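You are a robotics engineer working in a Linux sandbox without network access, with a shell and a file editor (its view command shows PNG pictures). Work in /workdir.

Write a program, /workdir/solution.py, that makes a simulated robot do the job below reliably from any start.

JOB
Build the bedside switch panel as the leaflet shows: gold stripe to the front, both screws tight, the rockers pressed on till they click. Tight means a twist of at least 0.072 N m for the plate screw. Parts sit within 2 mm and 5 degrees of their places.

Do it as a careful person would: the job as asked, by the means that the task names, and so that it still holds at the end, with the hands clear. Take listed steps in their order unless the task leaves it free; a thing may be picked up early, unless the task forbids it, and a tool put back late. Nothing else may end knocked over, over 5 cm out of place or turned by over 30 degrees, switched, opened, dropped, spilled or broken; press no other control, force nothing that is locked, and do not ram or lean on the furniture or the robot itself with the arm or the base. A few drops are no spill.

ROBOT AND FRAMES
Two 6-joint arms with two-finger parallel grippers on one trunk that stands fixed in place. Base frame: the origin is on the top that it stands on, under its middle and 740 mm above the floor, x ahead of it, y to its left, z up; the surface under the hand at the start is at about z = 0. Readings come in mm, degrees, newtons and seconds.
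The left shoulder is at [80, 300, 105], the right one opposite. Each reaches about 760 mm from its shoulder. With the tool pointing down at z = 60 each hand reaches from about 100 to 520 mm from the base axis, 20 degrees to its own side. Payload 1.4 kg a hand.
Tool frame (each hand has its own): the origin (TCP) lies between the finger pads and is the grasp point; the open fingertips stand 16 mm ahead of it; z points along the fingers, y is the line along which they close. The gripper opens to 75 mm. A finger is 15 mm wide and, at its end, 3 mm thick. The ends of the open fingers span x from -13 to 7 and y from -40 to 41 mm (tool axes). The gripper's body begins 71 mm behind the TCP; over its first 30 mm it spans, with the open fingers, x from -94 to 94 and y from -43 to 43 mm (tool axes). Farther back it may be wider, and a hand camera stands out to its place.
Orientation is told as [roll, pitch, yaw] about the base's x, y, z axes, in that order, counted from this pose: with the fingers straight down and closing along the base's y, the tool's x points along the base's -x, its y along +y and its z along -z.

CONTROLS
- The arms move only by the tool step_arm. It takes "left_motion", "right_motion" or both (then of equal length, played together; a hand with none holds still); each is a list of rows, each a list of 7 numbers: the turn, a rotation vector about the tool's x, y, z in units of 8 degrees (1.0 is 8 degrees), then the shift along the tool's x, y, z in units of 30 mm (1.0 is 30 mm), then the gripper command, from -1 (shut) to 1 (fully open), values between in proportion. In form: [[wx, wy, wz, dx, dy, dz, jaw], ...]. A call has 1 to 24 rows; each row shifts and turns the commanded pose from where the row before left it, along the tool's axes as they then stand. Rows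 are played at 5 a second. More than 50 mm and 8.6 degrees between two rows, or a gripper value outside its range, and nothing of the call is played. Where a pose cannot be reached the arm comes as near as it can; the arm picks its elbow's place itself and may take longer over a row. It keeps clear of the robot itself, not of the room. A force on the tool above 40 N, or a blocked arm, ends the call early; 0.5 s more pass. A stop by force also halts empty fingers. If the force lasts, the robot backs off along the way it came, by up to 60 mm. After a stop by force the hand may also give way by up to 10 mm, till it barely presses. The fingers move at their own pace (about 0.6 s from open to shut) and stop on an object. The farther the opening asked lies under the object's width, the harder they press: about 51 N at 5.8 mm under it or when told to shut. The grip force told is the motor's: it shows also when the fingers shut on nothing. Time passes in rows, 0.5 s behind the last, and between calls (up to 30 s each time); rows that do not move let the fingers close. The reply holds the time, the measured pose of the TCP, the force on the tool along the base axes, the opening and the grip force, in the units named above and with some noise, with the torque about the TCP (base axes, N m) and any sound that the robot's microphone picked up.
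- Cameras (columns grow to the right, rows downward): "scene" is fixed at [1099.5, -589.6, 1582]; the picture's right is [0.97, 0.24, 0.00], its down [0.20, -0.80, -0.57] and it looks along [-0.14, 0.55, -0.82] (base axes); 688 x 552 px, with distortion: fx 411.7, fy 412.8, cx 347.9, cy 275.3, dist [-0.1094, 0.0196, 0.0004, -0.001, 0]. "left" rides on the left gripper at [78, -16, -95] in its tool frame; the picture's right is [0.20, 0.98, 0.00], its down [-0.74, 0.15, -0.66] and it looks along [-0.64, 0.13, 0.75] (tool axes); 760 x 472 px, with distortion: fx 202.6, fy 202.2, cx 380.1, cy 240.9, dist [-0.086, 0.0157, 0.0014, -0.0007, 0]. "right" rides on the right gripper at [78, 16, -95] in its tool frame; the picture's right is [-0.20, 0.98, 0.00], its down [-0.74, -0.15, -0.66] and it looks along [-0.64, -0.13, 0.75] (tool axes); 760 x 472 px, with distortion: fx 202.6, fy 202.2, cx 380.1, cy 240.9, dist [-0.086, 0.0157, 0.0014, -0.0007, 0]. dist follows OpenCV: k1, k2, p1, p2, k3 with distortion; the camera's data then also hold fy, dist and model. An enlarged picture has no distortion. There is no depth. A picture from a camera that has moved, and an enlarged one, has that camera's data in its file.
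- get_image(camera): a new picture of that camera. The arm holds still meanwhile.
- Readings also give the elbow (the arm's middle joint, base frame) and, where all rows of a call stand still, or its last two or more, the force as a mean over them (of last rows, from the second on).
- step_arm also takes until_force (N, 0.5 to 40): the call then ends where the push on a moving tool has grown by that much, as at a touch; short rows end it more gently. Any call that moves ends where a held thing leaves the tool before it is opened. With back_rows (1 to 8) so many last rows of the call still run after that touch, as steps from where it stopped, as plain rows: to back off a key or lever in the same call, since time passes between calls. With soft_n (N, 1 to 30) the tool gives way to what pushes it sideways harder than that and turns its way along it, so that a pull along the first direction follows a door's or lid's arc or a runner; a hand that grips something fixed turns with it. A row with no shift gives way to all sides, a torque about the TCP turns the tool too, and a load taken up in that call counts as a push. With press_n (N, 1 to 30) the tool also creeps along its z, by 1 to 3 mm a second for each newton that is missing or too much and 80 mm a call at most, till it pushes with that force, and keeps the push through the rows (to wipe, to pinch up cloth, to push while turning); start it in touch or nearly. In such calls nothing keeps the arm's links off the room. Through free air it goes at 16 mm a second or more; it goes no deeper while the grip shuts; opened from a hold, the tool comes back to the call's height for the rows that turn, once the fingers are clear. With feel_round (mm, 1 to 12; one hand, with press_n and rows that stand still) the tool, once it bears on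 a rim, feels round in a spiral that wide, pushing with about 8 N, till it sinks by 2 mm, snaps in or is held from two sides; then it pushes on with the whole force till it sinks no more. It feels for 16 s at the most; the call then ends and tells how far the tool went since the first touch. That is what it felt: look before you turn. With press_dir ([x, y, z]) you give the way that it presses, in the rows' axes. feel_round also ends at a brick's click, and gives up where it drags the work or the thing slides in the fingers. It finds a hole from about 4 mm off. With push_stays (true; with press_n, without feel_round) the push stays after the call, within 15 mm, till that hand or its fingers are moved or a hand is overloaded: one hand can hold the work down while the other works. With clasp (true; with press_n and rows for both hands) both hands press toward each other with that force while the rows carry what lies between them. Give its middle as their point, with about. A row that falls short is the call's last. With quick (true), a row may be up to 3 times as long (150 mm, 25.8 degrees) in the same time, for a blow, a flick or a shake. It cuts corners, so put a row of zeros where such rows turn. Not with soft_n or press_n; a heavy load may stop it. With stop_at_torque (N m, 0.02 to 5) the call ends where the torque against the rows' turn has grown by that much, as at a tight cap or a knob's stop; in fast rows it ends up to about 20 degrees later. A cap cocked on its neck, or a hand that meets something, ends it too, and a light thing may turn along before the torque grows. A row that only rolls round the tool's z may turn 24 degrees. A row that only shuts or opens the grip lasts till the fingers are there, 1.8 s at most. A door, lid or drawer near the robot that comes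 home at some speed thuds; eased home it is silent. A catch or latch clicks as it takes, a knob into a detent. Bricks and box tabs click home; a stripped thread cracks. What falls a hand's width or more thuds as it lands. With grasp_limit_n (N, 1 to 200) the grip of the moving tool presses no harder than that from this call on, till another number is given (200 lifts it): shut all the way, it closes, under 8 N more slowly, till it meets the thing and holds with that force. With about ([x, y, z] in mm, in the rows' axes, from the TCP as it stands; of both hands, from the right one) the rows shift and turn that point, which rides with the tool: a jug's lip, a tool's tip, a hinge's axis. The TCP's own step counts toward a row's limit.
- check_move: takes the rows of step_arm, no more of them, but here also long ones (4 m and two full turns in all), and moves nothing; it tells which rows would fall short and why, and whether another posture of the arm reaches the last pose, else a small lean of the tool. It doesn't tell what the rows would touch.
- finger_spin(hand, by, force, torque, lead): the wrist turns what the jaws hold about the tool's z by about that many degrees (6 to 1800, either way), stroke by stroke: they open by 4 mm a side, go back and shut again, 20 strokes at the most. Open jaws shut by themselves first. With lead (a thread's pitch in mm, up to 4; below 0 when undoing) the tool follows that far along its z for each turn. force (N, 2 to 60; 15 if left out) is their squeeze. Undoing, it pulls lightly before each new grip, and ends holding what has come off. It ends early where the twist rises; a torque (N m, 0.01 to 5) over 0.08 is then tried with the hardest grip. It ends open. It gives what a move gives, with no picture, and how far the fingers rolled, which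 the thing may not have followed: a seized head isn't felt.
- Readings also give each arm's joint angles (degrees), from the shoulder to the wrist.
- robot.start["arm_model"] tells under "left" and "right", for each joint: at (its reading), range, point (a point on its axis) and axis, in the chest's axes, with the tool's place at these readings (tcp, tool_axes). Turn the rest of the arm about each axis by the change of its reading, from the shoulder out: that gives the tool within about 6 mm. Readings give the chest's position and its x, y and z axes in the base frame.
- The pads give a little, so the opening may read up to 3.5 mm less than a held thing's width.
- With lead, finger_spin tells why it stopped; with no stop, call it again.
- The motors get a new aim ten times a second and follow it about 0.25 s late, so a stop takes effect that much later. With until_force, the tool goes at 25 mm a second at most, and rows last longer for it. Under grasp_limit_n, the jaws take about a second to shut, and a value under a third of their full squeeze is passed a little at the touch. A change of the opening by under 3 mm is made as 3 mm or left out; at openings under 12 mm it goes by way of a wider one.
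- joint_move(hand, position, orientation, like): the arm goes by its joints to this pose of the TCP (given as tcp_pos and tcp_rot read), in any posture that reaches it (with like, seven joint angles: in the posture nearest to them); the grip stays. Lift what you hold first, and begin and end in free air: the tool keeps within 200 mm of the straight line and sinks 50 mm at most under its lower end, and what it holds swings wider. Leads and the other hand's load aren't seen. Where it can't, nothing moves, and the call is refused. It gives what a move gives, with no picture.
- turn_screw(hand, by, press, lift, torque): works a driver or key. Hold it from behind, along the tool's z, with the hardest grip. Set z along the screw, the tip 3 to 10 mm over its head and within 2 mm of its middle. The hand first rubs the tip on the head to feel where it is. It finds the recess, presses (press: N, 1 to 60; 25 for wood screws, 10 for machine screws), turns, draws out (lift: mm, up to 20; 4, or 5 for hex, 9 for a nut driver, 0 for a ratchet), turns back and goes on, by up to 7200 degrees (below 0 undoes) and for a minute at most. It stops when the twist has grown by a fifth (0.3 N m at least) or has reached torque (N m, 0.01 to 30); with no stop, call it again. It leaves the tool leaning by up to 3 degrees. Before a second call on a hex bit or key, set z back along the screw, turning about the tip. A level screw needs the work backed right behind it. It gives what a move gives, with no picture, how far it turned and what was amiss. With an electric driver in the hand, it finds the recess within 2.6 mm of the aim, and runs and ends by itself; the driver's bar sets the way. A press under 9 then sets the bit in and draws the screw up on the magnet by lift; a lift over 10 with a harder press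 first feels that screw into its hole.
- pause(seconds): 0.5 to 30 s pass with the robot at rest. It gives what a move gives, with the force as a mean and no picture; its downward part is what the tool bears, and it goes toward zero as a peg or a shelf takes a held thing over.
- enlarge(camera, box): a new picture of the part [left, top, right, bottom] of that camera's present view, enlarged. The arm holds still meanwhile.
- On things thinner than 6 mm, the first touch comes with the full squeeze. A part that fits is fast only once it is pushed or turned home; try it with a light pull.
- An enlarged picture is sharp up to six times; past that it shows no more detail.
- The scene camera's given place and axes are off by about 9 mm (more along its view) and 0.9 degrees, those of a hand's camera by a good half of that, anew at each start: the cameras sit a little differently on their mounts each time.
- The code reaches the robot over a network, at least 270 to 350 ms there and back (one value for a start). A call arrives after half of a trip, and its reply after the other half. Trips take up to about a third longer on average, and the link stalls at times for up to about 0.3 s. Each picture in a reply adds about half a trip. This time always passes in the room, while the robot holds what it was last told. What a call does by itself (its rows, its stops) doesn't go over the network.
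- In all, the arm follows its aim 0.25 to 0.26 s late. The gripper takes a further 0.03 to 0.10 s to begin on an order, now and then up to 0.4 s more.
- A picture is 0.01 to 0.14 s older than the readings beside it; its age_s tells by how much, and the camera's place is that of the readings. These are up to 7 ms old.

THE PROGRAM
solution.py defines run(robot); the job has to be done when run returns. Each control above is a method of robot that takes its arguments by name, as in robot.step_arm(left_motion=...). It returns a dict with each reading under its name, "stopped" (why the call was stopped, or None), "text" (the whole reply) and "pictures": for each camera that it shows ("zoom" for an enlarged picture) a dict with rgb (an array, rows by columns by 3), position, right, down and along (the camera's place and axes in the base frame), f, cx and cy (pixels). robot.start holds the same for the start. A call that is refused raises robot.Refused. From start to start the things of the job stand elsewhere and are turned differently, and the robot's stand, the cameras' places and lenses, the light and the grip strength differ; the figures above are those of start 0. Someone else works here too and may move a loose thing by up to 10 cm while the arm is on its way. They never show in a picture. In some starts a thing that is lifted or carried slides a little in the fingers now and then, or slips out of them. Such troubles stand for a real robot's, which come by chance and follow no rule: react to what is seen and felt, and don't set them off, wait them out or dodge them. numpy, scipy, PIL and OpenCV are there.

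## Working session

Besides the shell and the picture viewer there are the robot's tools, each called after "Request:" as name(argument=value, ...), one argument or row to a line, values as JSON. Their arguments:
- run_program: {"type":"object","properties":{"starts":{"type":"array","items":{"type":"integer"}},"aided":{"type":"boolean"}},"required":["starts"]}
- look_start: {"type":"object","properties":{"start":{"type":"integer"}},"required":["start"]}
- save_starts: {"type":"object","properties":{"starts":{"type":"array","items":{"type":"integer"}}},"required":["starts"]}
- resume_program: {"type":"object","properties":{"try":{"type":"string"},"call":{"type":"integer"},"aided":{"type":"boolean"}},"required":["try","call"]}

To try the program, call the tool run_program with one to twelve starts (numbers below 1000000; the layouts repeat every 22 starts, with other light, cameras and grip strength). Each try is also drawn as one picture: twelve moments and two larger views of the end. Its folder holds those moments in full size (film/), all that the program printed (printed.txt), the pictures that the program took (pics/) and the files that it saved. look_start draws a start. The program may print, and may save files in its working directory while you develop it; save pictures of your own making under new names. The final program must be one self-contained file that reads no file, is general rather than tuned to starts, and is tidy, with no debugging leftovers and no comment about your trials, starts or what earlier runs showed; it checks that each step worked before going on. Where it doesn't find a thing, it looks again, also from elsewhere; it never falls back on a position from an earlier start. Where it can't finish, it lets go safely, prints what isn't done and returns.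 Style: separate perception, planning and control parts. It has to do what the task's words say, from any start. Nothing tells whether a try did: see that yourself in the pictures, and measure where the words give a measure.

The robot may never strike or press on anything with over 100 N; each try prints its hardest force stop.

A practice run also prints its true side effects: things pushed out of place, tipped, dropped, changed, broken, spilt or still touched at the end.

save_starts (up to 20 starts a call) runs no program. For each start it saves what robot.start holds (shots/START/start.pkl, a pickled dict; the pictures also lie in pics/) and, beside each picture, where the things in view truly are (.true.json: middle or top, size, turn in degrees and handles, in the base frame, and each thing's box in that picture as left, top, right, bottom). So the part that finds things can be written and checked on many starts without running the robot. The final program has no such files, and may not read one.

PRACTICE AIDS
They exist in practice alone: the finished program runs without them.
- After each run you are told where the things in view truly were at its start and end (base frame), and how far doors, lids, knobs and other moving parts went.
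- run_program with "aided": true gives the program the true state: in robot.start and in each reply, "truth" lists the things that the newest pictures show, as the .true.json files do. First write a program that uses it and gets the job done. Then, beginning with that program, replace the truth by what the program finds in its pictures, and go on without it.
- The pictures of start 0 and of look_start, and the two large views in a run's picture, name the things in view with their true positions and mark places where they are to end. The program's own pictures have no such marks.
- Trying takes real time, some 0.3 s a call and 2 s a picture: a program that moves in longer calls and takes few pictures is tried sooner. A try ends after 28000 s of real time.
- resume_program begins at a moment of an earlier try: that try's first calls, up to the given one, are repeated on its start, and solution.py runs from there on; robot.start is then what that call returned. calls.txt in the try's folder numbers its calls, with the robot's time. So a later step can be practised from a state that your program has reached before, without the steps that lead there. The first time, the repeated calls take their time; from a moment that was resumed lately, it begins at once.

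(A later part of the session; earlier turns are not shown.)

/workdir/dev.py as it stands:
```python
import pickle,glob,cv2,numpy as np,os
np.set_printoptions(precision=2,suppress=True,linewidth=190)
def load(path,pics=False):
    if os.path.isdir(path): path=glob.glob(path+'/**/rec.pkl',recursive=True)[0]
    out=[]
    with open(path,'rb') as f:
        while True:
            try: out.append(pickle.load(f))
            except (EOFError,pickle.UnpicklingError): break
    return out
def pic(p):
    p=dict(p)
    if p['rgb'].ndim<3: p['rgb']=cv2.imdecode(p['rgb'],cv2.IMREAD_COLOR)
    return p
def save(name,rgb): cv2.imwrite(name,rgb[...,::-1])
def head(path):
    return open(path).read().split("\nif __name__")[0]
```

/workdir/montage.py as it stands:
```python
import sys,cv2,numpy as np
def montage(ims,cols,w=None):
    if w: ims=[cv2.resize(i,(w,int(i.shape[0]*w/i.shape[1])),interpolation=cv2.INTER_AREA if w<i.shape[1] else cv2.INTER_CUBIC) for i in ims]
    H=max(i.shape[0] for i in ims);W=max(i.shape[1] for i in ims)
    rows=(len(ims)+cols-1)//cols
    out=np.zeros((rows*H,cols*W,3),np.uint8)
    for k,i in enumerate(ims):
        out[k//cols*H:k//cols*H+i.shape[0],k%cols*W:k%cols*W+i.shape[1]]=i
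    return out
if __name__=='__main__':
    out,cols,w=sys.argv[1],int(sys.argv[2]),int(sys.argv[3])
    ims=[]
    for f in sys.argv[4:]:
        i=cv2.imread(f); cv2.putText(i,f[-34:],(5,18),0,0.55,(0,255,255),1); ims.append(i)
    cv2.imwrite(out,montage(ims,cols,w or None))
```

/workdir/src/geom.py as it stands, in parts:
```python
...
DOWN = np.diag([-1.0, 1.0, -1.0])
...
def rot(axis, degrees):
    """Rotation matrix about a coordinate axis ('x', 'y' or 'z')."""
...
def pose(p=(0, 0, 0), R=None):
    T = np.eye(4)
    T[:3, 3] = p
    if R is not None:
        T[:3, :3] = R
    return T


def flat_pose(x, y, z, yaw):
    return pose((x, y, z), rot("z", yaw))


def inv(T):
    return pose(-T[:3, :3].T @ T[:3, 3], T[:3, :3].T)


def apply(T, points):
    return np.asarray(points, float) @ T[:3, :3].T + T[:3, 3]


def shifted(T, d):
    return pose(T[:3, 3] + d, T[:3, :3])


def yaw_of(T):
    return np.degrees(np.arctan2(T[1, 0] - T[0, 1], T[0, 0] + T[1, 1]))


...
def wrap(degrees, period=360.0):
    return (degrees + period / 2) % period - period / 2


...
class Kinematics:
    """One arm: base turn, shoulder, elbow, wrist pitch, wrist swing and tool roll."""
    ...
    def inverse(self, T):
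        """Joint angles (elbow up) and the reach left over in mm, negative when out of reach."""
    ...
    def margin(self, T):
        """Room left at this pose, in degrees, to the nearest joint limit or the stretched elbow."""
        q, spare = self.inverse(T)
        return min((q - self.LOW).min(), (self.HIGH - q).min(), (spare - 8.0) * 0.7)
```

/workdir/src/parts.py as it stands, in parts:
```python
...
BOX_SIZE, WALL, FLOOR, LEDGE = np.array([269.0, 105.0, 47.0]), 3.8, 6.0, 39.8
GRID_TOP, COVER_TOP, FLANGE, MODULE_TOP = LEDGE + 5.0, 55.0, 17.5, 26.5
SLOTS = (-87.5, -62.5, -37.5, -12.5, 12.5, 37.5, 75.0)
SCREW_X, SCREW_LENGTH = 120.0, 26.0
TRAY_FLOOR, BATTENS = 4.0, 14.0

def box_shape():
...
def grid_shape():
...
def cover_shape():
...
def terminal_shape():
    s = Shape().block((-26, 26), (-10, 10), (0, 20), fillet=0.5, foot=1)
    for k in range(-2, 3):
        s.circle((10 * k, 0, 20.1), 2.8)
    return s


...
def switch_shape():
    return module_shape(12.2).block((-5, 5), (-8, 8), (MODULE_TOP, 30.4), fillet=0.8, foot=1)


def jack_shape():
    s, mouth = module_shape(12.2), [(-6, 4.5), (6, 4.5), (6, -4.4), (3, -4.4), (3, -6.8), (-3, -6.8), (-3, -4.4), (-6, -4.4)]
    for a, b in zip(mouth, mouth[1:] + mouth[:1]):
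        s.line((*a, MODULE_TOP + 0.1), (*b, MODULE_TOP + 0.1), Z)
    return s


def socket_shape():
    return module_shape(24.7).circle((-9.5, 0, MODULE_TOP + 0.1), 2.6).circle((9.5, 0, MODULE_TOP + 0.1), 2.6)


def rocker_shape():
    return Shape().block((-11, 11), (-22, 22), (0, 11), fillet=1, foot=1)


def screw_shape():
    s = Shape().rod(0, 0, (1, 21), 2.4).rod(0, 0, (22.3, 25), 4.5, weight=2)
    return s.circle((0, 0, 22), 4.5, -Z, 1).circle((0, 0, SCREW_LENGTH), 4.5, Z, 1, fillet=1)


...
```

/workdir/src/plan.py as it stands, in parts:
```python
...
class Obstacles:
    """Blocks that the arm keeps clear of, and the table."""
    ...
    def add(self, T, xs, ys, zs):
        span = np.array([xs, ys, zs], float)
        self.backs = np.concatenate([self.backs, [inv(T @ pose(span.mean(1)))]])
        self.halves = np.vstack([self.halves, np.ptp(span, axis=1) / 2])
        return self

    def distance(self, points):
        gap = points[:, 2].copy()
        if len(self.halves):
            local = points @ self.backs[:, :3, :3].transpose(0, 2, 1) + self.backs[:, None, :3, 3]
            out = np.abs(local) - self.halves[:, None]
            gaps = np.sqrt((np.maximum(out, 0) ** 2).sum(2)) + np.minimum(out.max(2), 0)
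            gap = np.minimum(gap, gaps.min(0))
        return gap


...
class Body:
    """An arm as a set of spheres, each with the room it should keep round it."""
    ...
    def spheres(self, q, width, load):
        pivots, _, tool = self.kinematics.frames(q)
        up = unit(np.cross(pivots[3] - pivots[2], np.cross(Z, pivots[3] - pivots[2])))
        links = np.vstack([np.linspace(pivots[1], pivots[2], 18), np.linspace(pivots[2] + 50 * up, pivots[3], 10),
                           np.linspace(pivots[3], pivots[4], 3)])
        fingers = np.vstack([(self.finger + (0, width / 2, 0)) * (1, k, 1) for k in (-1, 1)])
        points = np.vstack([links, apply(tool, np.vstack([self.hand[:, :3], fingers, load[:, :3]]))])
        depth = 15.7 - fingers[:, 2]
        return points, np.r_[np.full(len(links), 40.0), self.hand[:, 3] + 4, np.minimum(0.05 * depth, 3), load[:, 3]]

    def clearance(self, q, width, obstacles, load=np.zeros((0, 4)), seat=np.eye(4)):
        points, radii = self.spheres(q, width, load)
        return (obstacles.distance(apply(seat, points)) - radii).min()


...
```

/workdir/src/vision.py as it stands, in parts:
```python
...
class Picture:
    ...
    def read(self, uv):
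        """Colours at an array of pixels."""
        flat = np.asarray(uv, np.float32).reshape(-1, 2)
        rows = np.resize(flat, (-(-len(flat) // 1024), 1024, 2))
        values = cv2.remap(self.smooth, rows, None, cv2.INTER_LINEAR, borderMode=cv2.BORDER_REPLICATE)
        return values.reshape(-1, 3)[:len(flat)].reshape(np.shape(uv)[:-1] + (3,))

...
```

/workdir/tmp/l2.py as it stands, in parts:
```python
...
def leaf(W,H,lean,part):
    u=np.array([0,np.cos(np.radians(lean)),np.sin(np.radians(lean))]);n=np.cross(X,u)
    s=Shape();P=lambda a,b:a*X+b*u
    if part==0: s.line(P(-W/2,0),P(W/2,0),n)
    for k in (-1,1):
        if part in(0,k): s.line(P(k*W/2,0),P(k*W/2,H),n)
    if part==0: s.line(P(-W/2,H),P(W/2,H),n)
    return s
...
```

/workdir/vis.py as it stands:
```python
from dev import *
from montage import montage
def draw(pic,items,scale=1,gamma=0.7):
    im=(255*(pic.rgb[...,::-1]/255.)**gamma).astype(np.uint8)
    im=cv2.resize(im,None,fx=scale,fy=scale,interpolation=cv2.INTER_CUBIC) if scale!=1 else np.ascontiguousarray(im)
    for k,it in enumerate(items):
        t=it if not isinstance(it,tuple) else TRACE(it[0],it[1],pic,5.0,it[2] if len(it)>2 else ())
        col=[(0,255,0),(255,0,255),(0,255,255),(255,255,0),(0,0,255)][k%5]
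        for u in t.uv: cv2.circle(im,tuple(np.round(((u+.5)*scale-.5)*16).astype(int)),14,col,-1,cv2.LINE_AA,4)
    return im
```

```bash
cd /workdir; cat > src/things.py <<'E'


class Grip:
    """A way to hold a thing. The fingers close along its y (turn 0 or 180) or along its x (90 or 270) and
    lean about that line; their lowest corner is at `floor`, and the pads' middle over `centre`."""

    PAD = np.array([(x, 0, z) for z in np.arange(15.7, -9, -0.5) for x in np.arange(6, 0.815 * z - 20.3, -0.5)])

    def __init__(self, turn, lean, centre, width, floor, top):
        self.turn, self.lean, self.centre, self.width = turn, lean, np.array(centre, float), width
        R = rot("z", turn) @ rot("y", -lean) @ DOWN
        pad = self.PAD @ R.T
        rise = floor - pad[:, 2].min()
        touch = pad[pad[:, 2] + rise <= top].mean(0)
        self.pose = pose((centre[0] - touch[0], centre[1] - touch[1], rise), R)
        self.point = R.T @ touch


def grips(turns, centres, width, floor, top, leans=range(-20, 41, 5)):
    return [Grip(t, a, c, width, floor, top) for t in turns for c in centres for a in leans]


ACROSS_Y, ACROSS_X, MIDDLE = (0, 180), (90, 270), [(0, 0)]


class Kind:
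    """A sort of part: its edges, the blocks that it fills, its places in the box and the ways to hold it."""

    def __init__(self, name, shape, blocks, seats, ways, symmetric=False, drop=0.0):
        self.name, self.shape, self.blocks, self.grips = name, shape, blocks, ways
        self.seats = [pose(p) for p in seats]
        self.turns = (0, 180) if symmetric else (0,)
        self.drop = drop
        self.low, self.high = np.min(blocks, (0, 2)), np.max(blocks, (0, 2))


def both(half):
    return -half, half


def frame_blocks(outer, inner, zs):
    (x, y), (u, v) = outer, inner
    return [(both(x), (-y, -v), zs), (both(x), (v, y), zs), ((-x, -u), both(y), zs), ((u, x), both(y), zs)]


def module_kind(name, shape, half, slots, symmetric, extra=()):
    blocks = [(both(half), both(28), (0, FLANGE + 1.5)), (both(half), both(23.5), (0, MODULE_TOP)), *extra]
    ways = grips(ACROSS_Y, MIDDLE, 47, FLANGE + 2.5, MODULE_TOP) + grips(ACROSS_X, MIDDLE, 2 * half, FLANGE + 2.5, MODULE_TOP)
    return Kind(name, shape, blocks, [(x, 0, GRID_TOP - FLANGE) for x in slots], ways, symmetric, 9.0)


BOX = Kind("box", box_shape(), frame_blocks(BOX_SIZE[:2] / 2, BOX_SIZE[:2] / 2 - WALL, (0, BOX_SIZE[2]))
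           + [(both(134), both(52), (0, FLOOR)), ((-134, -104), both(30), (0, LEDGE)), ((104, 134), both(30), (0, LEDGE))], [], [])
TERMINAL = Kind("terminal block", terminal_shape(), [(both(26), both(10), (0, 20))], [(0, 0, FLOOR)],
                grips(ACROSS_Y, MIDDLE, 20, 8, 20) + grips(ACROSS_X, MIDDLE, 52, 8, 20), symmetric=True)
GRID = Kind("grid frame", grid_shape(), frame_blocks((128, 30), (98.75, 20.5), (0, 5)), [(0, 0, LEDGE)],
            grips(ACROSS_Y, [(x, 0) for x in (0, -40, 40)], 60, -2, 5)
            + grips(ACROSS_X, [(x, 0) for x in (0, -25, 25, -50, 50)], 2.5, -1.5, 5))
SWITCH = module_kind("switch module", switch_shape(), 12.2, SLOTS[:5], True, [(both(5), both(8), (0, 30.4))])
JACK = module_kind("telephone jack module", jack_shape(), 12.2, SLOTS[5:6], False)
SOCKET = module_kind("socket module", socket_shape(), 24.7, SLOTS[6:], True)
COVER = Kind("cover plate", cover_shape(), frame_blocks(BOX_SIZE[:2] / 2, (100.75, 24.25), (0, 8)), [(0, 0, BOX_SIZE[2])],
             grips(ACROSS_Y, [(x, y) for x in (0, -40, 40) for y in both(38.4)], 28.3, 2.5, 8, range(-10, 21, 5)), drop=7.0)
SCREW = Kind("screw", screw_shape(), [(both(3.5), both(3.5), (0, SCREW_LENGTH))], [(x, 0, LEDGE) for x in both(SCREW_X)],
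             grips(range(0, 360, 15), MIDDLE, 9, 20, SCREW_LENGTH, (0, 10)))
ROCKER = Kind("switch rocker", rocker_shape(), [(both(11), both(22), (0, 11))], [(x, 0, COVER_TOP) for x in SLOTS[:5]],
              grips(ACROSS_Y, MIDDLE, 44, 3, 11) + grips(ACROSS_X, MIDDLE, 22, 5, 11), symmetric=True, drop=7.0)


class Thing:
    """A part: its pose in the base frame while it is loose, or its seat in the box's frame once it is in."""

    def __init__(self, kind, T):
        self.kind, self.pose, self.seat = kind, T, None


class Scene:
    """What is known of the table."""

    def __init__(self):
        self.box, self.leaflet, self.trays, self.things, self.fixtures = None, None, [], [], []

    def pose_of(self, thing, box=None):
        return thing.pose if thing.seat is None else (self.box if box is None else box) @ thing.seat

    def surroundings(self, without=None):
        """Everything but the box and what is in it."""
        found = Obstacles().add(self.leaflet @ pose((0, 0, 5.5), rot("x", 60)), both(210), (0, 297), (-6, 0))
        for T in self.trays:
            for block in frame_blocks(TRAY_HALF, TRAY_HALF - 3, (0, TRAY_RIM)) + [(*map(both, TRAY_HALF), (0, TRAY_FLOOR))]:
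                found.add(T, *block)
        for fixture in self.fixtures:
            found.add(*fixture)
        for thing in self.things:
            if thing.seat is None and thing is not without:
                for block in thing.kind.blocks:
                    found.add(thing.pose, *block)
        return found

    def assembly(self, without=None):
        """The box and what is in it, in the box's frame."""
        found = Obstacles()
        for kind, T in [(BOX, np.eye(4))] + [(t.kind, t.seat) for t in self.things if t.seat is not None and t is not without]:
            for block in kind.blocks:
                found.add(T, *block)
        return found

    def obstacles(self, without=None):
        return self.surroundings(without).joined(self.assembly(without), self.box)
E
python3 - <<'E'
import re
p='/workdir/src/parts.py';s=open(p).read()
s=s.replace("TRAY_FLOOR, BATTENS = 4.0, 14.0","TRAY_HALF, TRAY_FLOOR, TRAY_RIM, BATTENS = np.array([140.0, 135.5]), 4.0, 9.0, 14.0")
open(p,'w').write(s)
p='/workdir/src/plan.py';s=open(p).read()
s=s.replace("""    def distance(self, points):""","""    def joined(self, other, T):
        \"\"\"These blocks and the other ones, which are given in a frame at pose T.\"\"\"
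        union = Obstacles()
        union.backs, union.halves = np.concatenate([self.backs, other.backs @ inv(T)]), np.vstack([self.halves, other.halves])
        return union

    def distance(self, points):""")
open(p,'w').write(s)
E
cat > tmp/base.py <<'E'
import sys,pickle,json,os
for f in os.environ.get('SRC','geom vision parts things calib plan').split(): exec(compile(open(f'src/{f}.py').read(),f'src/{f}.py','exec'))
from dev import *
import vis; vis.TRACE=Trace
from vis import draw,montage
exec(open('tmp/aid.py').read())
LF=pickle.load(open('data/leaf.pkl','rb'))
def truth(st):
    T={}
    for c in ('scene','left','right'):
        for t in json.load(open(f'shots/{st}/pics/000_{c}.true.json'))['things']: T[t['name'],tuple(t['centre'])]=t
    return list(T.values())
def scene_of(st): return aided_scene(truth(st),LF[int(st)%10])
E
cat > tmp/aid.py <<'E'

KINDS={k.name:k for k in (TERMINAL,GRID,SWITCH,JACK,SOCKET,COVER,ROCKER)}
def tpose(t): return flat_pose(t['centre'][0],t['centre'][1],t['foot_top_z'][0],t['yaw'])
def aided_scene(truth,leaflet):
    s=Scene();s.leaflet=leaflet
    for t in truth:
        if t['name']=='wall box': s.box=tpose(t)
        elif t['name'] in KINDS: s.things.append(Thing(KINDS[t['name']],tpose(t)))
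    g=[t for t in s.things if t.kind is GRID][0].pose
    dy=-50 if g[1,3]<-345 else 0
    s.trays=[flat_pose(475.5,315+dy,0,90),g@pose((0,36.5,-14))]
    s.things+=[Thing(SCREW,flat_pose(375,y+dy,4,0)) for y in (322,367)]
    s.fixtures=[(pose((372,418+dy,0)),both(18),both(18),(0,135)),(pose((375,345+dy,0)),both(12),both(35),(0,15)),(pose((250,560,0)),both(150),both(95),(0,80))]
    return s
E
cat > tmp/g2.py <<'E'
from dev import head;exec(head('tmp/base.py'))
K={s:Kinematics(s) for s in('left','right')};B={s:Body(K[s]) for s in K}
def ok(side,T,ob,w,rise=30,m=3):
    if min(K[side].margin(shifted(T,(0,0,dz))) for dz in (0,rise))<m: return False
    return all(B[side].clearance(K[side].inverse(shifted(T,(0,0,dz)))[0],w,ob)>0 for dz in (0,rise))
def picks(s,t):
    side='left' if t.pose[1,3]>0 else 'right';ob=s.obstacles(t)
    return side,[g for g in t.kind.grips if ok(side,t.pose@g.pose,ob,min(75,g.width+10))]
def summ(G):
    d={}
    for g in G: d.setdefault((g.turn,tuple(g.centre)),[]).append(g.lean)
    return ' '.join(f"{k[0]}{'' if not any(k[1]) else '@%d,%d'%k[1]}:{min(v)}..{max(v)}" for k,v in d.items())
if __name__=='__main__':
    s=scene_of(sys.argv[1]);t0=time.time()
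    for t in s.things:
        side,G=picks(s,t);print(t.kind.name,t.pose[:2,3].round(),round(yaw_of(t.pose)),summ(G)[:330])
    print(time.time()-t0)
E
./py tmp/g2.py 1
```

```text
grid frame [ 515. -316.] 90 0:-20..30 0@-40,0:-20..20 0@40,0:-10..40 180:-20..40 180@-40,0:-15..40 180@40,0:-20..25 270:5..40 270@-25,0:5..40 270@25,0:5..40 270@-50,0:5..40 270@50,0:5..40
switch module [563. 211.] 90 270:20..40
switch module [563. 263.] 90 270:20..40
cover plate [ 403. -316.] 90 0@0,-38:-10..20 0@0,38:-10..20 0@-40,-38:-10..20 0@-40,38:-10..20 0@40,-38:-10..20 0@40,38:-10..20 180@0,-38:-10..20 180@0,38:-10..20 180@-40,-38:-10..20 180@-40,38:-10..20 180@40,-38:-10..20 180@40,38:-10..20
switch module [563. 315.] 90 270:20..40
switch module [581. 418.] -30 0:30..40 90:30..40
switch module [469. 481.] -89 0:-20..10 180:0..40 90:5..15
terminal block [ 580. -316.] 90 270:20..40
telephone jack module [400. 207.] 90 0:-20..25 180:-20..40 270:-10..25
socket module [400. 270.] 90 0:-20..40 180:-20..15 270:-10..40
switch rocker [487. 211.] 90 0:-20..25 180:-20..40 270:0..40
switch rocker [487. 419.] 90 0:-10..40 180:-20..20
switch rocker [487. 263.] 90 0:-20..35 180:-20..40 270:0..40
switch rocker [471. 308.] 59 0:-10..35 180:-15..-10 270:-5..40
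switch rocker [487. 367.] 90 0:-20..40 180:-20..30 270:0..40
screw [375. 322.] 0 0:0..10 15:0..10 30:0..10 300:0..10 315:0..10 330:0..10 345:0..10
screw [375. 367.] 0 300:0..0 315:0..0
1.7166595458984375
```

```bash
cd /workdir; cat > tmp/g3.py <<'E'
from dev import head;exec(head('tmp/g2.py'))
def handpts(side,w):
    b=B[side];f=np.vstack([(b.finger+(0,w/2,0))*(1,k,1) for k in(-1,1)])
    return np.vstack([b.hand[:,:3],f]),np.r_[b.hand[:,3]+4,np.minimum(.05*(15.7-f[:,2]),3)]
def short(side,g,seat,asm,drop):
    P,r=handpts(side,g.width+4)
    for d in np.arange(0,drop+.1,.5):
        if (asm.distance(apply(shifted(seat@g.pose,(0,0,d)),P))-r).min()>0.2: return d
OUT=np.array([(x,y,6) for x in np.linspace(-134.5,134.5,19) for y in(-52.5,52.5)]+[(x,y,6) for x in(-134.5,134.5) for y in(-26,0,26)])
def boxfree(sur,T): return sur.distance(apply(T,OUT)).min()>5.9 and apply(T,OUT)[:,0].max()<690
s=scene_of(sys.argv[1]);sur0=s.surroundings()
poses=[(x,y,a) for a in range(-165,181,15) for x in range(360,541,20) for y in range(-120,121,20) if boxfree(sur0,flat_pose(x,y,0,a))]
print(len(poses))
order=[(TERMINAL,0),(GRID,0)]+[(SWITCH,i) for i in range(5)]+[(JACK,0),(SOCKET,0),(COVER,0),(SCREW,0),(SCREW,1)]+[(ROCKER,i) for i in range(5)]
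R={}
for kind,i in order:
    t=[t for t in s.things if t.kind is kind and t.seat is None]
    t=min(t,key=lambda t:abs(wrap(yaw_of(t.pose)-90,180)))
    side,G=picks(s,t);asm=s.assembly();sur=s.surroundings(t)
    if kind is SWITCH: G=[g for g in kind.grips if g.turn==270 and g.lean>=20]
    if kind is SCREW: G=[g for g in kind.grips if g.lean==0 and g.turn%30==0]
    opts=[]
    for a in kind.turns:
        seat=kind.seats[i]@pose(R=rot('z',a))
        for g in G:
            d=short(side,g,seat,asm,kind.drop)
            if d is not None: opts.append((shifted(seat@g.pose,(0,0,d)),g,d))
    res={}
    for p in poses:
        T=flat_pose(p[0],p[1],0,p[2])
        for H,g,d in opts:
            if ok(side,T@H,sur,g.width+6,25): res[p]=(g.turn,g.lean,d);break
    R[kind.name,i]=res
    print(kind.name,i,len(opts),len(res),sorted({(o[1].turn,o[2]) for o in opts})[:8],flush=True)
    t.seat=kind.seats[i]
pickle.dump((poses,R),open('tmp/g3.pkl','wb'))
E
time ./py tmp/g3.py 1
```

```text
656
terminal block 0 10 4 [(270, np.float64(0.0))]
grid frame 0 106 45 [(0, np.float64(0.0)), (180, np.float64(0.0)), (270, np.float64(0.0))]
switch module 0 10 278 [(270, np.float64(0.0))]
switch module 1 10 264 [(270, np.float64(7.0))]
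switch module 2 10 248 [(270, np.float64(7.0))]
switch module 3 10 241 [(270, np.float64(7.0))]
switch module 4 10 241 [(270, np.float64(7.0))]
telephone jack module 0 31 204 [(0, np.float64(0.0)), (180, np.float64(0.0)), (270, np.float64(7.0))]
socket module 0 64 339 [(0, np.float64(0.0)), (180, np.float64(0.0)), (270, np.float64(7.0))]
cover plate 0 84 20 [(0, np.float64(4.5)), (0, np.float64(5.0)), (180, np.float64(4.5)), (180, np.float64(5.0))]
screw 0 12 146 [(0, np.float64(0.0)), (30, np.float64(0.0)), (60, np.float64(0.0)), (90, np.float64(0.0)), (120, np.float64(0.0)), (150, np.float64(0.0)), (180, np.float64(0.0)), (210, np.float64(0.0))]
screw 1 12 146 [(0, np.float64(0.0)), (30, np.float64(0.0)), (60, np.float64(0.0)), (90, np.float64(0.0)), (120, np.float64(0.0)), (150, np.float64(0.0)), (180, np.float64(0.0)), (210, np.float64(0.0))]
switch rocker 0 60 329 [(0, np.float64(0.0)), (180, np.float64(0.0)), (270, np.float64(0.0))]
switch rocker 1 40 223 [(0, np.float64(0.0)), (180, np.float64(0.0))]
switch rocker 2 66 391 [(0, np.float64(0.0)), (180, np.float64(0.0)), (270, np.float64(6.5))]
switch rocker 3 66 423 [(0, np.float64(0.0)), (180, np.float64(0.0)), (270, np.float64(6.5))]
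switch rocker 4 48 423 [(0, np.float64(0.0)), (180, np.float64(0.0)), (270, np.float64(6.5))]
real	1m26.790s
user	1m23.493s
sys	0m3.091s
```

```bash
cd /workdir; cat > tmp/g4.py <<'E'
import pickle,sys
poses,R=pickle.load(open('tmp/g3.pkl','rb'))
def show(title,keys):
    S=set(poses)
    for k in keys: S&=set(R[k])
    d={}
    for x,y,a in sorted(S): d.setdefault(a,[]).append((x,y))
    print(title,len(S))
    for a in sorted(d): print('  ',a,len(d[a]),'x',min(p[0] for p in d[a]),max(p[0] for p in d[a]),'y',min(p[1] for p in d[a]),max(p[1] for p in d[a]),[R[keys[0]][(*d[a][0],a)]] if len(keys)==1 else '')
show('term',[('terminal block',0)]);show('grid',[('grid frame',0)]);show('cover',[('cover plate',0)])
M=[('switch module',i) for i in range(5)]
show('mods+j+s',M+[('telephone jack module',0),('socket module',0)])
show('rock',[('switch rocker',i) for i in range(5)])
d={}
for x,y,a in poses: d.setdefault(a,[]).append((x,y))
print('free');[print(a,min(p[0] for p in v),max(p[0] for p in v),min(p[1] for p in v),max(p[1] for p in v)) for a,v in d.items() if 0<=a<=90]
E
./py tmp/g4.py; ./py -c "
import pickle;from dev import *
for k,T in pickle.load(open('data/leaf.pkl','rb')).items(): print(k,T[:2,3],np.degrees(np.arctan2(T[1,0],T[0,0])).round(1))"
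```

```text
term 4
   -75 1 x 440 440 y -20 -20 [(270, 40, np.float64(0.0))]
   -60 1 x 440 440 y -20 -20 [(270, 40, np.float64(0.0))]
   105 1 x 440 440 y -20 -20 [(270, 40, np.float64(0.0))]
   120 1 x 440 440 y -20 -20 [(270, 40, np.float64(0.0))]
grid 45
   -165 2 x 460 480 y -80 -40 [(180, 40, np.float64(0.0))]
   -120 1 x 440 440 y -20 -20 [(180, 40, np.float64(0.0))]
   -105 1 x 420 420 y -20 -20 [(180, 40, np.float64(0.0))]
   -90 2 x 380 380 y -20 0 [(180, 35, np.float64(0.0))]
   75 4 x 420 440 y -20 0 [(270, 35, np.float64(0.0))]
   90 9 x 400 460 y -20 20 [(270, 25, np.float64(0.0))]
   105 10 x 400 460 y -20 20 [(270, 25, np.float64(0.0))]
   120 3 x 440 460 y -20 0 [(270, 40, np.float64(0.0))]
   135 1 x 460 460 y -20 -20 [(270, 40, np.float64(0.0))]
   150 4 x 460 480 y -40 0 [(270, 40, np.float64(0.0))]
   165 3 x 480 500 y -80 -60 [(270, 40, np.float64(0.0))]
   180 5 x 460 480 y -100 -60 [(180, 35, np.float64(0.0))]
cover 20
   -105 1 x 420 420 y -20 -20 [(180, 20, np.float64(5.0))]
   -90 5 x 380 400 y -20 20 [(180, 15, np.float64(4.5))]
   -75 1 x 400 400 y -20 -20 [(0, -10, np.float64(4.5))]
   0 3 x 460 480 y -100 -80 [(0, 15, np.float64(4.5))]
   75 1 x 420 420 y -20 -20 [(0, 20, np.float64(5.0))]
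   90 5 x 380 400 y -20 20 [(0, 15, np.float64(4.5))]
   105 1 x 400 400 y -20 -20 [(180, -10, np.float64(4.5))]
   180 3 x 460 480 y -100 -80 [(180, 15, np.float64(4.5))]
mods+j+s 27
   -165 5 x 460 480 y 40 80 
   -15 2 x 460 460 y 60 80 
   0 7 x 460 500 y 60 100 
   15 6 x 460 500 y 40 80 
   30 4 x 460 480 y 20 40 
   45 3 x 460 500 y 20 20 
rock 152
   -165 7 x 460 520 y 60 80 
   -105 7 x 420 460 y -20 20 
   -90 16 x 380 500 y -20 20 
   -75 19 x 400 540 y -20 20 
   -60 14 x 440 540 y -20 20 
   -45 10 x 460 540 y -20 20 
   -30 12 x 460 540 y 0 40 
   -15 18 x 460 540 y 20 80 
   0 21 x 460 540 y 0 100 
   15 10 x 460 540 y 40 80 
   165 7 x 460 520 y 60 80 
   180 11 x 460 520 y 60 100 
free
0 460 540 -100 100
15 460 540 -80 80
30 460 540 -40 60
45 460 540 -20 20
60 440 540 -20 20
75 420 540 -20 20
90 380 540 -20 20
0 [298.63  24.05] 93.4
1 [309.5  -12.32] 93.1
2 [299.79  13.43] 87.1
3 [305.39  -1.43] 90.1
4 [298.13  17.02] 88.7
5 [307.07  -5.06] 89.5
6 [302.81  -5.78] 91.5
7 [305.31 -33.41] 90.4
8 [306.67   1.15] 89.9
9 [303.06 -14.12] 88.2
```

```bash
cd /workdir; cat > tmp/g5.py <<'E'
from dev import head;exec(head('tmp/g3.py').split("s=scene_of")[0])
order=[(TERMINAL,0),(GRID,0)]+[(SWITCH,i) for i in range(5)]+[(JACK,0),(SOCKET,0),(COVER,0),(SCREW,0),(SCREW,1)]+[(ROCKER,i) for i in range(5)]
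def options(st):
    s=scene_of(st);out=[];sur0=s.surroundings()
    for kind,i in order:
        t=[t for t in s.things if t.kind is kind and t.seat is None]
        t=min(t,key=lambda t:abs(wrap(yaw_of(t.pose)-90,180)))
        side,G=picks(s,t);asm=s.assembly();opts=[]
        for a in kind.turns:
            seat=kind.seats[i]@pose(R=rot('z',a))
            for g in kind.grips:
                if kind is SCREW and (g.lean or g.turn%30): continue
                if kind in(GRID,COVER) and g not in G: continue
                if g.lean<0 and kind is not COVER: continue
                d=short(side,g,seat,asm,kind.drop)
                if d is not None: opts.append((shifted(seat@g.pose,(0,0,d)),g,d,g in G or kind is SCREW))
        opts.sort(key=lambda o:abs(o[1].lean));out.append((side,opts));t.seat=kind.seats[i]
    return s,sur0,out
def row(sur,out,p):
    T=flat_pose(p[0],p[1],0,p[2]);txt=''
    for side,opts in out:
        c='   .   '
        f=[];
        for direct in (False,True):
            for H,g,d,dr in opts:
                if (dr or not direct) and ok(side,T@H,sur,g.width+6,20): f.append(f"{g.lean}{'xy'[g.turn%180==0]}");break
            else: f.append('.');
            if f==['.']: break
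        txt+=f"{f[0] if len(set(f))==1 else '/'.join(f):>8}"
    return f"{'ok' if boxfree(sur,T) else 'XX'} {str(p):16}"+txt
if __name__=='__main__':
  for st in sys.argv[1].split(','):
    s,sur,out=options(st);print('start',st,' '*11+''.join(f'{k.name.split()[-1 if k is ROCKER else 0][:5]+str(i):>8}' for k,i in order))
    for p in eval(sys.argv[2]): print(row(sur,out,p))
E
./py tmp/g5.py 1,0 "[(375,0,-90),(375,25,-90),(375,-25,-90),(400,0,-90),(375,0,90),(375,-25,90),(455,110,0),(455,110,180),(455,60,0),(455,-110,0),(455,-110,180),(455,-50,30),(455,50,-30),(440,0,-60),(440,0,60)]"
```

```text
start 1              termi0   grid0  switc0  switc1  switc2  switc3  switc4  telep0  socke0  cover0  screw0  screw1  rocke0  rocke1  rocke2  rocke3  rocke4
ok (375, 0, -90)          .     25y  0x/20x  5x/20x 15y/20x     25y     30y   35y/.       .     10y      0y       .      0x  5x/10y     15y     20y     30y
ok (375, 25, -90)         .       .  0y/20x  0x/20x  5x/20x 15y/15x 25y/30y   30y/.     40y     15y      0y       .      0y   0x/5y      5x     15y     20y
XX (375, -25, -90)        .     20y  5x/20x 15y/20x   25y/.     30y     35y   40y/.       .      5y      0y       .      5x     15y     20y     30y     35y
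ok (400, 0, -90)          .       .  0x/20x 10x/20x 20y/20x     25y     35y   40y/.       .     20y      0y       .      0x 10x/15y     20y     25y     35y
ok (375, 0, 90)           .       .       .   40y/.   35y/.     30y 25y/30y     15y      0x     10y       .      0y       .     40y     35y     30y     20y
XX (375, -25, 90)         .     15x       .       .   40y/.     35y     30y     25y     10x      5y       .      0x       .       .     40y     35y     30y
ok (455, 110, 0)          .       .  0y/20x  0y/20x  0y/20x   0x/5y  0x/30y     10y     20y       .      0y       .      0y      0y      0y      0x      0x
ok (455, 110, 180)        .       .   25y/. 20y/30x 10y/20x   0x/5y  0x/30x      0y      0y       .       .      0x     25y     20y     15y      0x      0x
ok (455, 60, 0)           .       .  5y/20x 10y/20x 15y/20x     15y 20y/30y     25y     30y       .      0y       .      5y     10y     15y     15y     20y
XX (455, -110, 0)   30y/40x     20y       .       .       .       .       .       .       .     15y       .       .       .       .       .       .       .
XX (455, -110, 180) 30y/40x     20y       .       .       .       .       .       .       .     15y       .       .       .       .       .       .       .
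XX (455, -50, 30)         .       .       .       .       .       .       .       .     40x       .       .       .     40x       .       .       .       .
ok (455, 50, -30)         .       .  0y/20x  0x/20x  0x/20x  0x/15y 25y/30y   30y/.     40y       .      0y       .      0y   0x/5y      0x     15y     25y
ok (440, 0, -60)          .       .  0x/20x  0x/35x   20y/.     30y     35y   40y/.       .       .      0y       .      0x     15y     20y     30y     35y
ok (440, 0, 60)           .       .       .     40x     35x   35x/.     30x     25x     15x       .       .       .       .   40x/.     35x     35x     30x
start 0              termi0   grid0  switc0  switc1  switc2  switc3  switc4  telep0  socke0  cover0  screw0  screw1  rocke0  rocke1  rocke2  rocke3  rocke4
ok (375, 0, -90)      30y/.     20y     20x   30y/.   35y/.       .       .       .       .     10y      0x       .     20x 25x/30y     35y       .       .
ok (375, 25, -90)         .     25y  0y/20x     20x   30y/.   35y/.       .       .       .     15y      0x       .      0y 20x/25y     25x     35y       .
ok (375, -25, -90)    25y/.     10y   30y/.   35y/.       .       .       .       .       .      5y       .       .     30y     35y       .       .       .
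ok (400, 0, -90)          .     25y 30y/30x 35y/35x       .       .       .       .       .     15y      0x       .     25x     35y     40x       .       .
ok (375, 0, 90)       30y/.     15x       .       .       .       .       .     35y 25y/25x     10y       .      0y       .       .       .       .       .
ok (375, -25, 90)     25y/.     10y       .       .       .       .       .       .     35y      5y       .       .       .       .       .       .       .
ok (455, 110, 0)          .       . 15y/20x  0x/20x  0x/25x 30y/30x     30x   35x/.     35x       .      0x       .     15y  0x/20y      0x     30y     30x
ok (455, 110, 180)        .       .       .     35x     35x     30x 30y/30x      0x      0x       .       .      0x       .   35x/.     35x     30x     30y
ok (455, 60, 0)           .       .     30x     35x 40y/40x       .       .       .       .       .       .       .     30x     35y 40y/40x       .       .
ok (455, -110, 0)    0y/20x      0y       .       .       .       .       .       .       .      0y       .       .       .       .       .       .       .
ok (455, -110, 180)  0y/20x      0y       .       .       .       .       .       .       .      0y       .       .       .       .       .       .       .
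ok (455, -50, 30)   25y/35x     15y       .       .       .       .       .       .       .     10y       .       .       .       .       .       .       .
ok (455, 50, -30)         .       . 20y/40x   25y/.   30y/.   40y/.       .       .       .       .      0x       .     20y     25y     30y     40y       .
ok (440, 0, -60)        35x       .   25y/.   35y/.   40y/.       .       .       .       .     -5y       .       .     25y     30y     40y       .       .
ok (440, 0, 60)           .       .       .       .       .       .       .       .       .     20y       .       .       .       .       .       .       .
```

```bash
cd /workdir; sed -i 's/np.full(len(links), 40.0)/np.full(len(links), 37.0)/' src/plan.py; sed -i '/if g.lean<0 and kind is not COVER: continue/d' tmp/g5.py; sed -i 's/leans=range(-20, 41, 5)/leans=range(-25, 41, 5)/' src/things.py
./py tmp/g5.py 1,0 "[(375,0,-90),(375,0,90),(450,110,0),(450,110,180),(450,90,0),(480,110,0),(450,-110,0),(450,-90,0),(480,-110,0)]" | cut -c1-165;./py tmp/g5.py 7 "[(450,60,0),(450,60,180),(450,-160,0)]" | cut -c1-165
```

```text
start 1              termi0   grid0  switc0  switc1  switc2  switc3  switc4  telep0  socke0  cover0  screw0  screw1  rocke0  rocke1  rocke2  rocke3  rocke4
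ok (375, 0, -90)          .     25y  0x/20x  0x/20x 15y/20x     20y     30y   35y/.       .     10y      0y       .      0x  0x/10y     15y     20y     25y
ok (375, 0, 90)           .       .       .   40y/.   35y/.     30y 20y/30y     15y      0x     10y       .      0y       .     40y     35y     25y 20y/20x
ok (450, 110, 0)          .       .  0y/20x  0y/20x  0y/20x      0y  0x/30y  0x/10y-15x/20y       .      0y       .      0y      0y      0y      0x      0x
ok (450, 110, 180)        .       . 20y/40x-10x/25x  0x/20x   0x/5y  0y/30x      0y      0y       .       .      0x     25y-15x/20y -5x/10y      0x      0x
ok (450, 90, 0)           .       .  0y/20x  0y/20x  0y/20x   0x/5y  0x/30y -5x/15y-15x/20y       .      0y       .      0y      0y      0y      0x      0x
ok (480, 110, 0)          .       .  0y/20x  0y/20x  0x/20x   0x/5y -5x/30y-10x/20y     25y       .      0y       .      0y      0y      0x      0x     -5x
XX (450, -110, 0)   30y/40x     20y       .       .       .       .       .       .       .     10y       .       .       .       .       .       .       .
XX (450, -90, 0)          .     20y       .       .       .       .       .       .       .     15y       .       .       .       .       .       .       .
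ok (480, -110, 0)       40x       .       .       .       .       .       .       .       .     20y       .       .       .       .       .       .       .
start 0              termi0   grid0  switc0  switc1  switc2  switc3  switc4  telep0  socke0  cover0  screw0  screw1  rocke0  rocke1  rocke2  rocke3  rocke4
ok (375, 0, -90)      25y/.     15y-10y/20x-25y/25x   35y/.   40y/.       .       .       .      5y      0x       .    -10y     25y     35y     40y       .
ok (375, 0, 90)       25y/.     15y       .       .       .       .   40y/.     35y    -15y      5y       .      0y       .       .       .       .     40y
ok (450, 110, 0)          .       . -5x/20x  0x/20x  0x/20x  0x/25x      0x -5x/30x-15x/35x       .      0x       . -5x/10y  0x/15y      0x      0x -5x/25x
ok (450, 110, 180)        .       .-20x/40x-10x/30x -5x/30x  0x/25x      0x      0x     -5x       .       .      0x  -25x/.  -15x/. -5x/30x -5x/25x      0x
ok (450, 90, 0)           .       .-10x/20x-10x/25x -5x/30x -5x/30x    -10x  -10x/.-15x/40x       .      0x       .-10x/15y-10x/20y -5x/25y -5x/30x-10x/35x
ok (480, 110, 0)          .       .  0x/20x  0x/25x  0x/25x -5x/30x     -5x-10x/30x       .       .      0x       .      0x  0x/25y      0x -5x/30x -5x/30x
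XX (450, -110, 0)    0y/20x      0y       .       .       .       .       .       .       .      0y       .       .       .       .       .       .       .
ok (450, -90, 0)     0y/20x      0y       .       .       .       .       .       .       .      0y       .       .       .       .       .       .       .
XX (480, -110, 0)    0x/20x      0y       .       .       .       .       .       .       .      0y       .       .       .       .       .       .       .
start 7              termi0   grid0  switc0  switc1  switc2  switc3  switc4  telep0  socke0  cover0  screw0  screw1  rocke0  rocke1  rocke2  rocke3  rocke4
ok (450, 60, 0)           .       .  0y/20x  0y/20x  0y/20x  5y/20x -5x/15x -5x/15y-20x/25y       .      0y       .      0y      0y      5y     10y -5x/15y
ok (450, 60, 180)         .       .  -25x/.-15x/35x -5x/25x -5x/20x  5y/15x      0y      0y       .       .      0x     30y-15x/25y-10x/20y -5x/15y     10y
XX (450, -160, 0)   30y/40x     40y       .       .       .       .       .       .       .     10y       .       .       .       .       .       .       .
```

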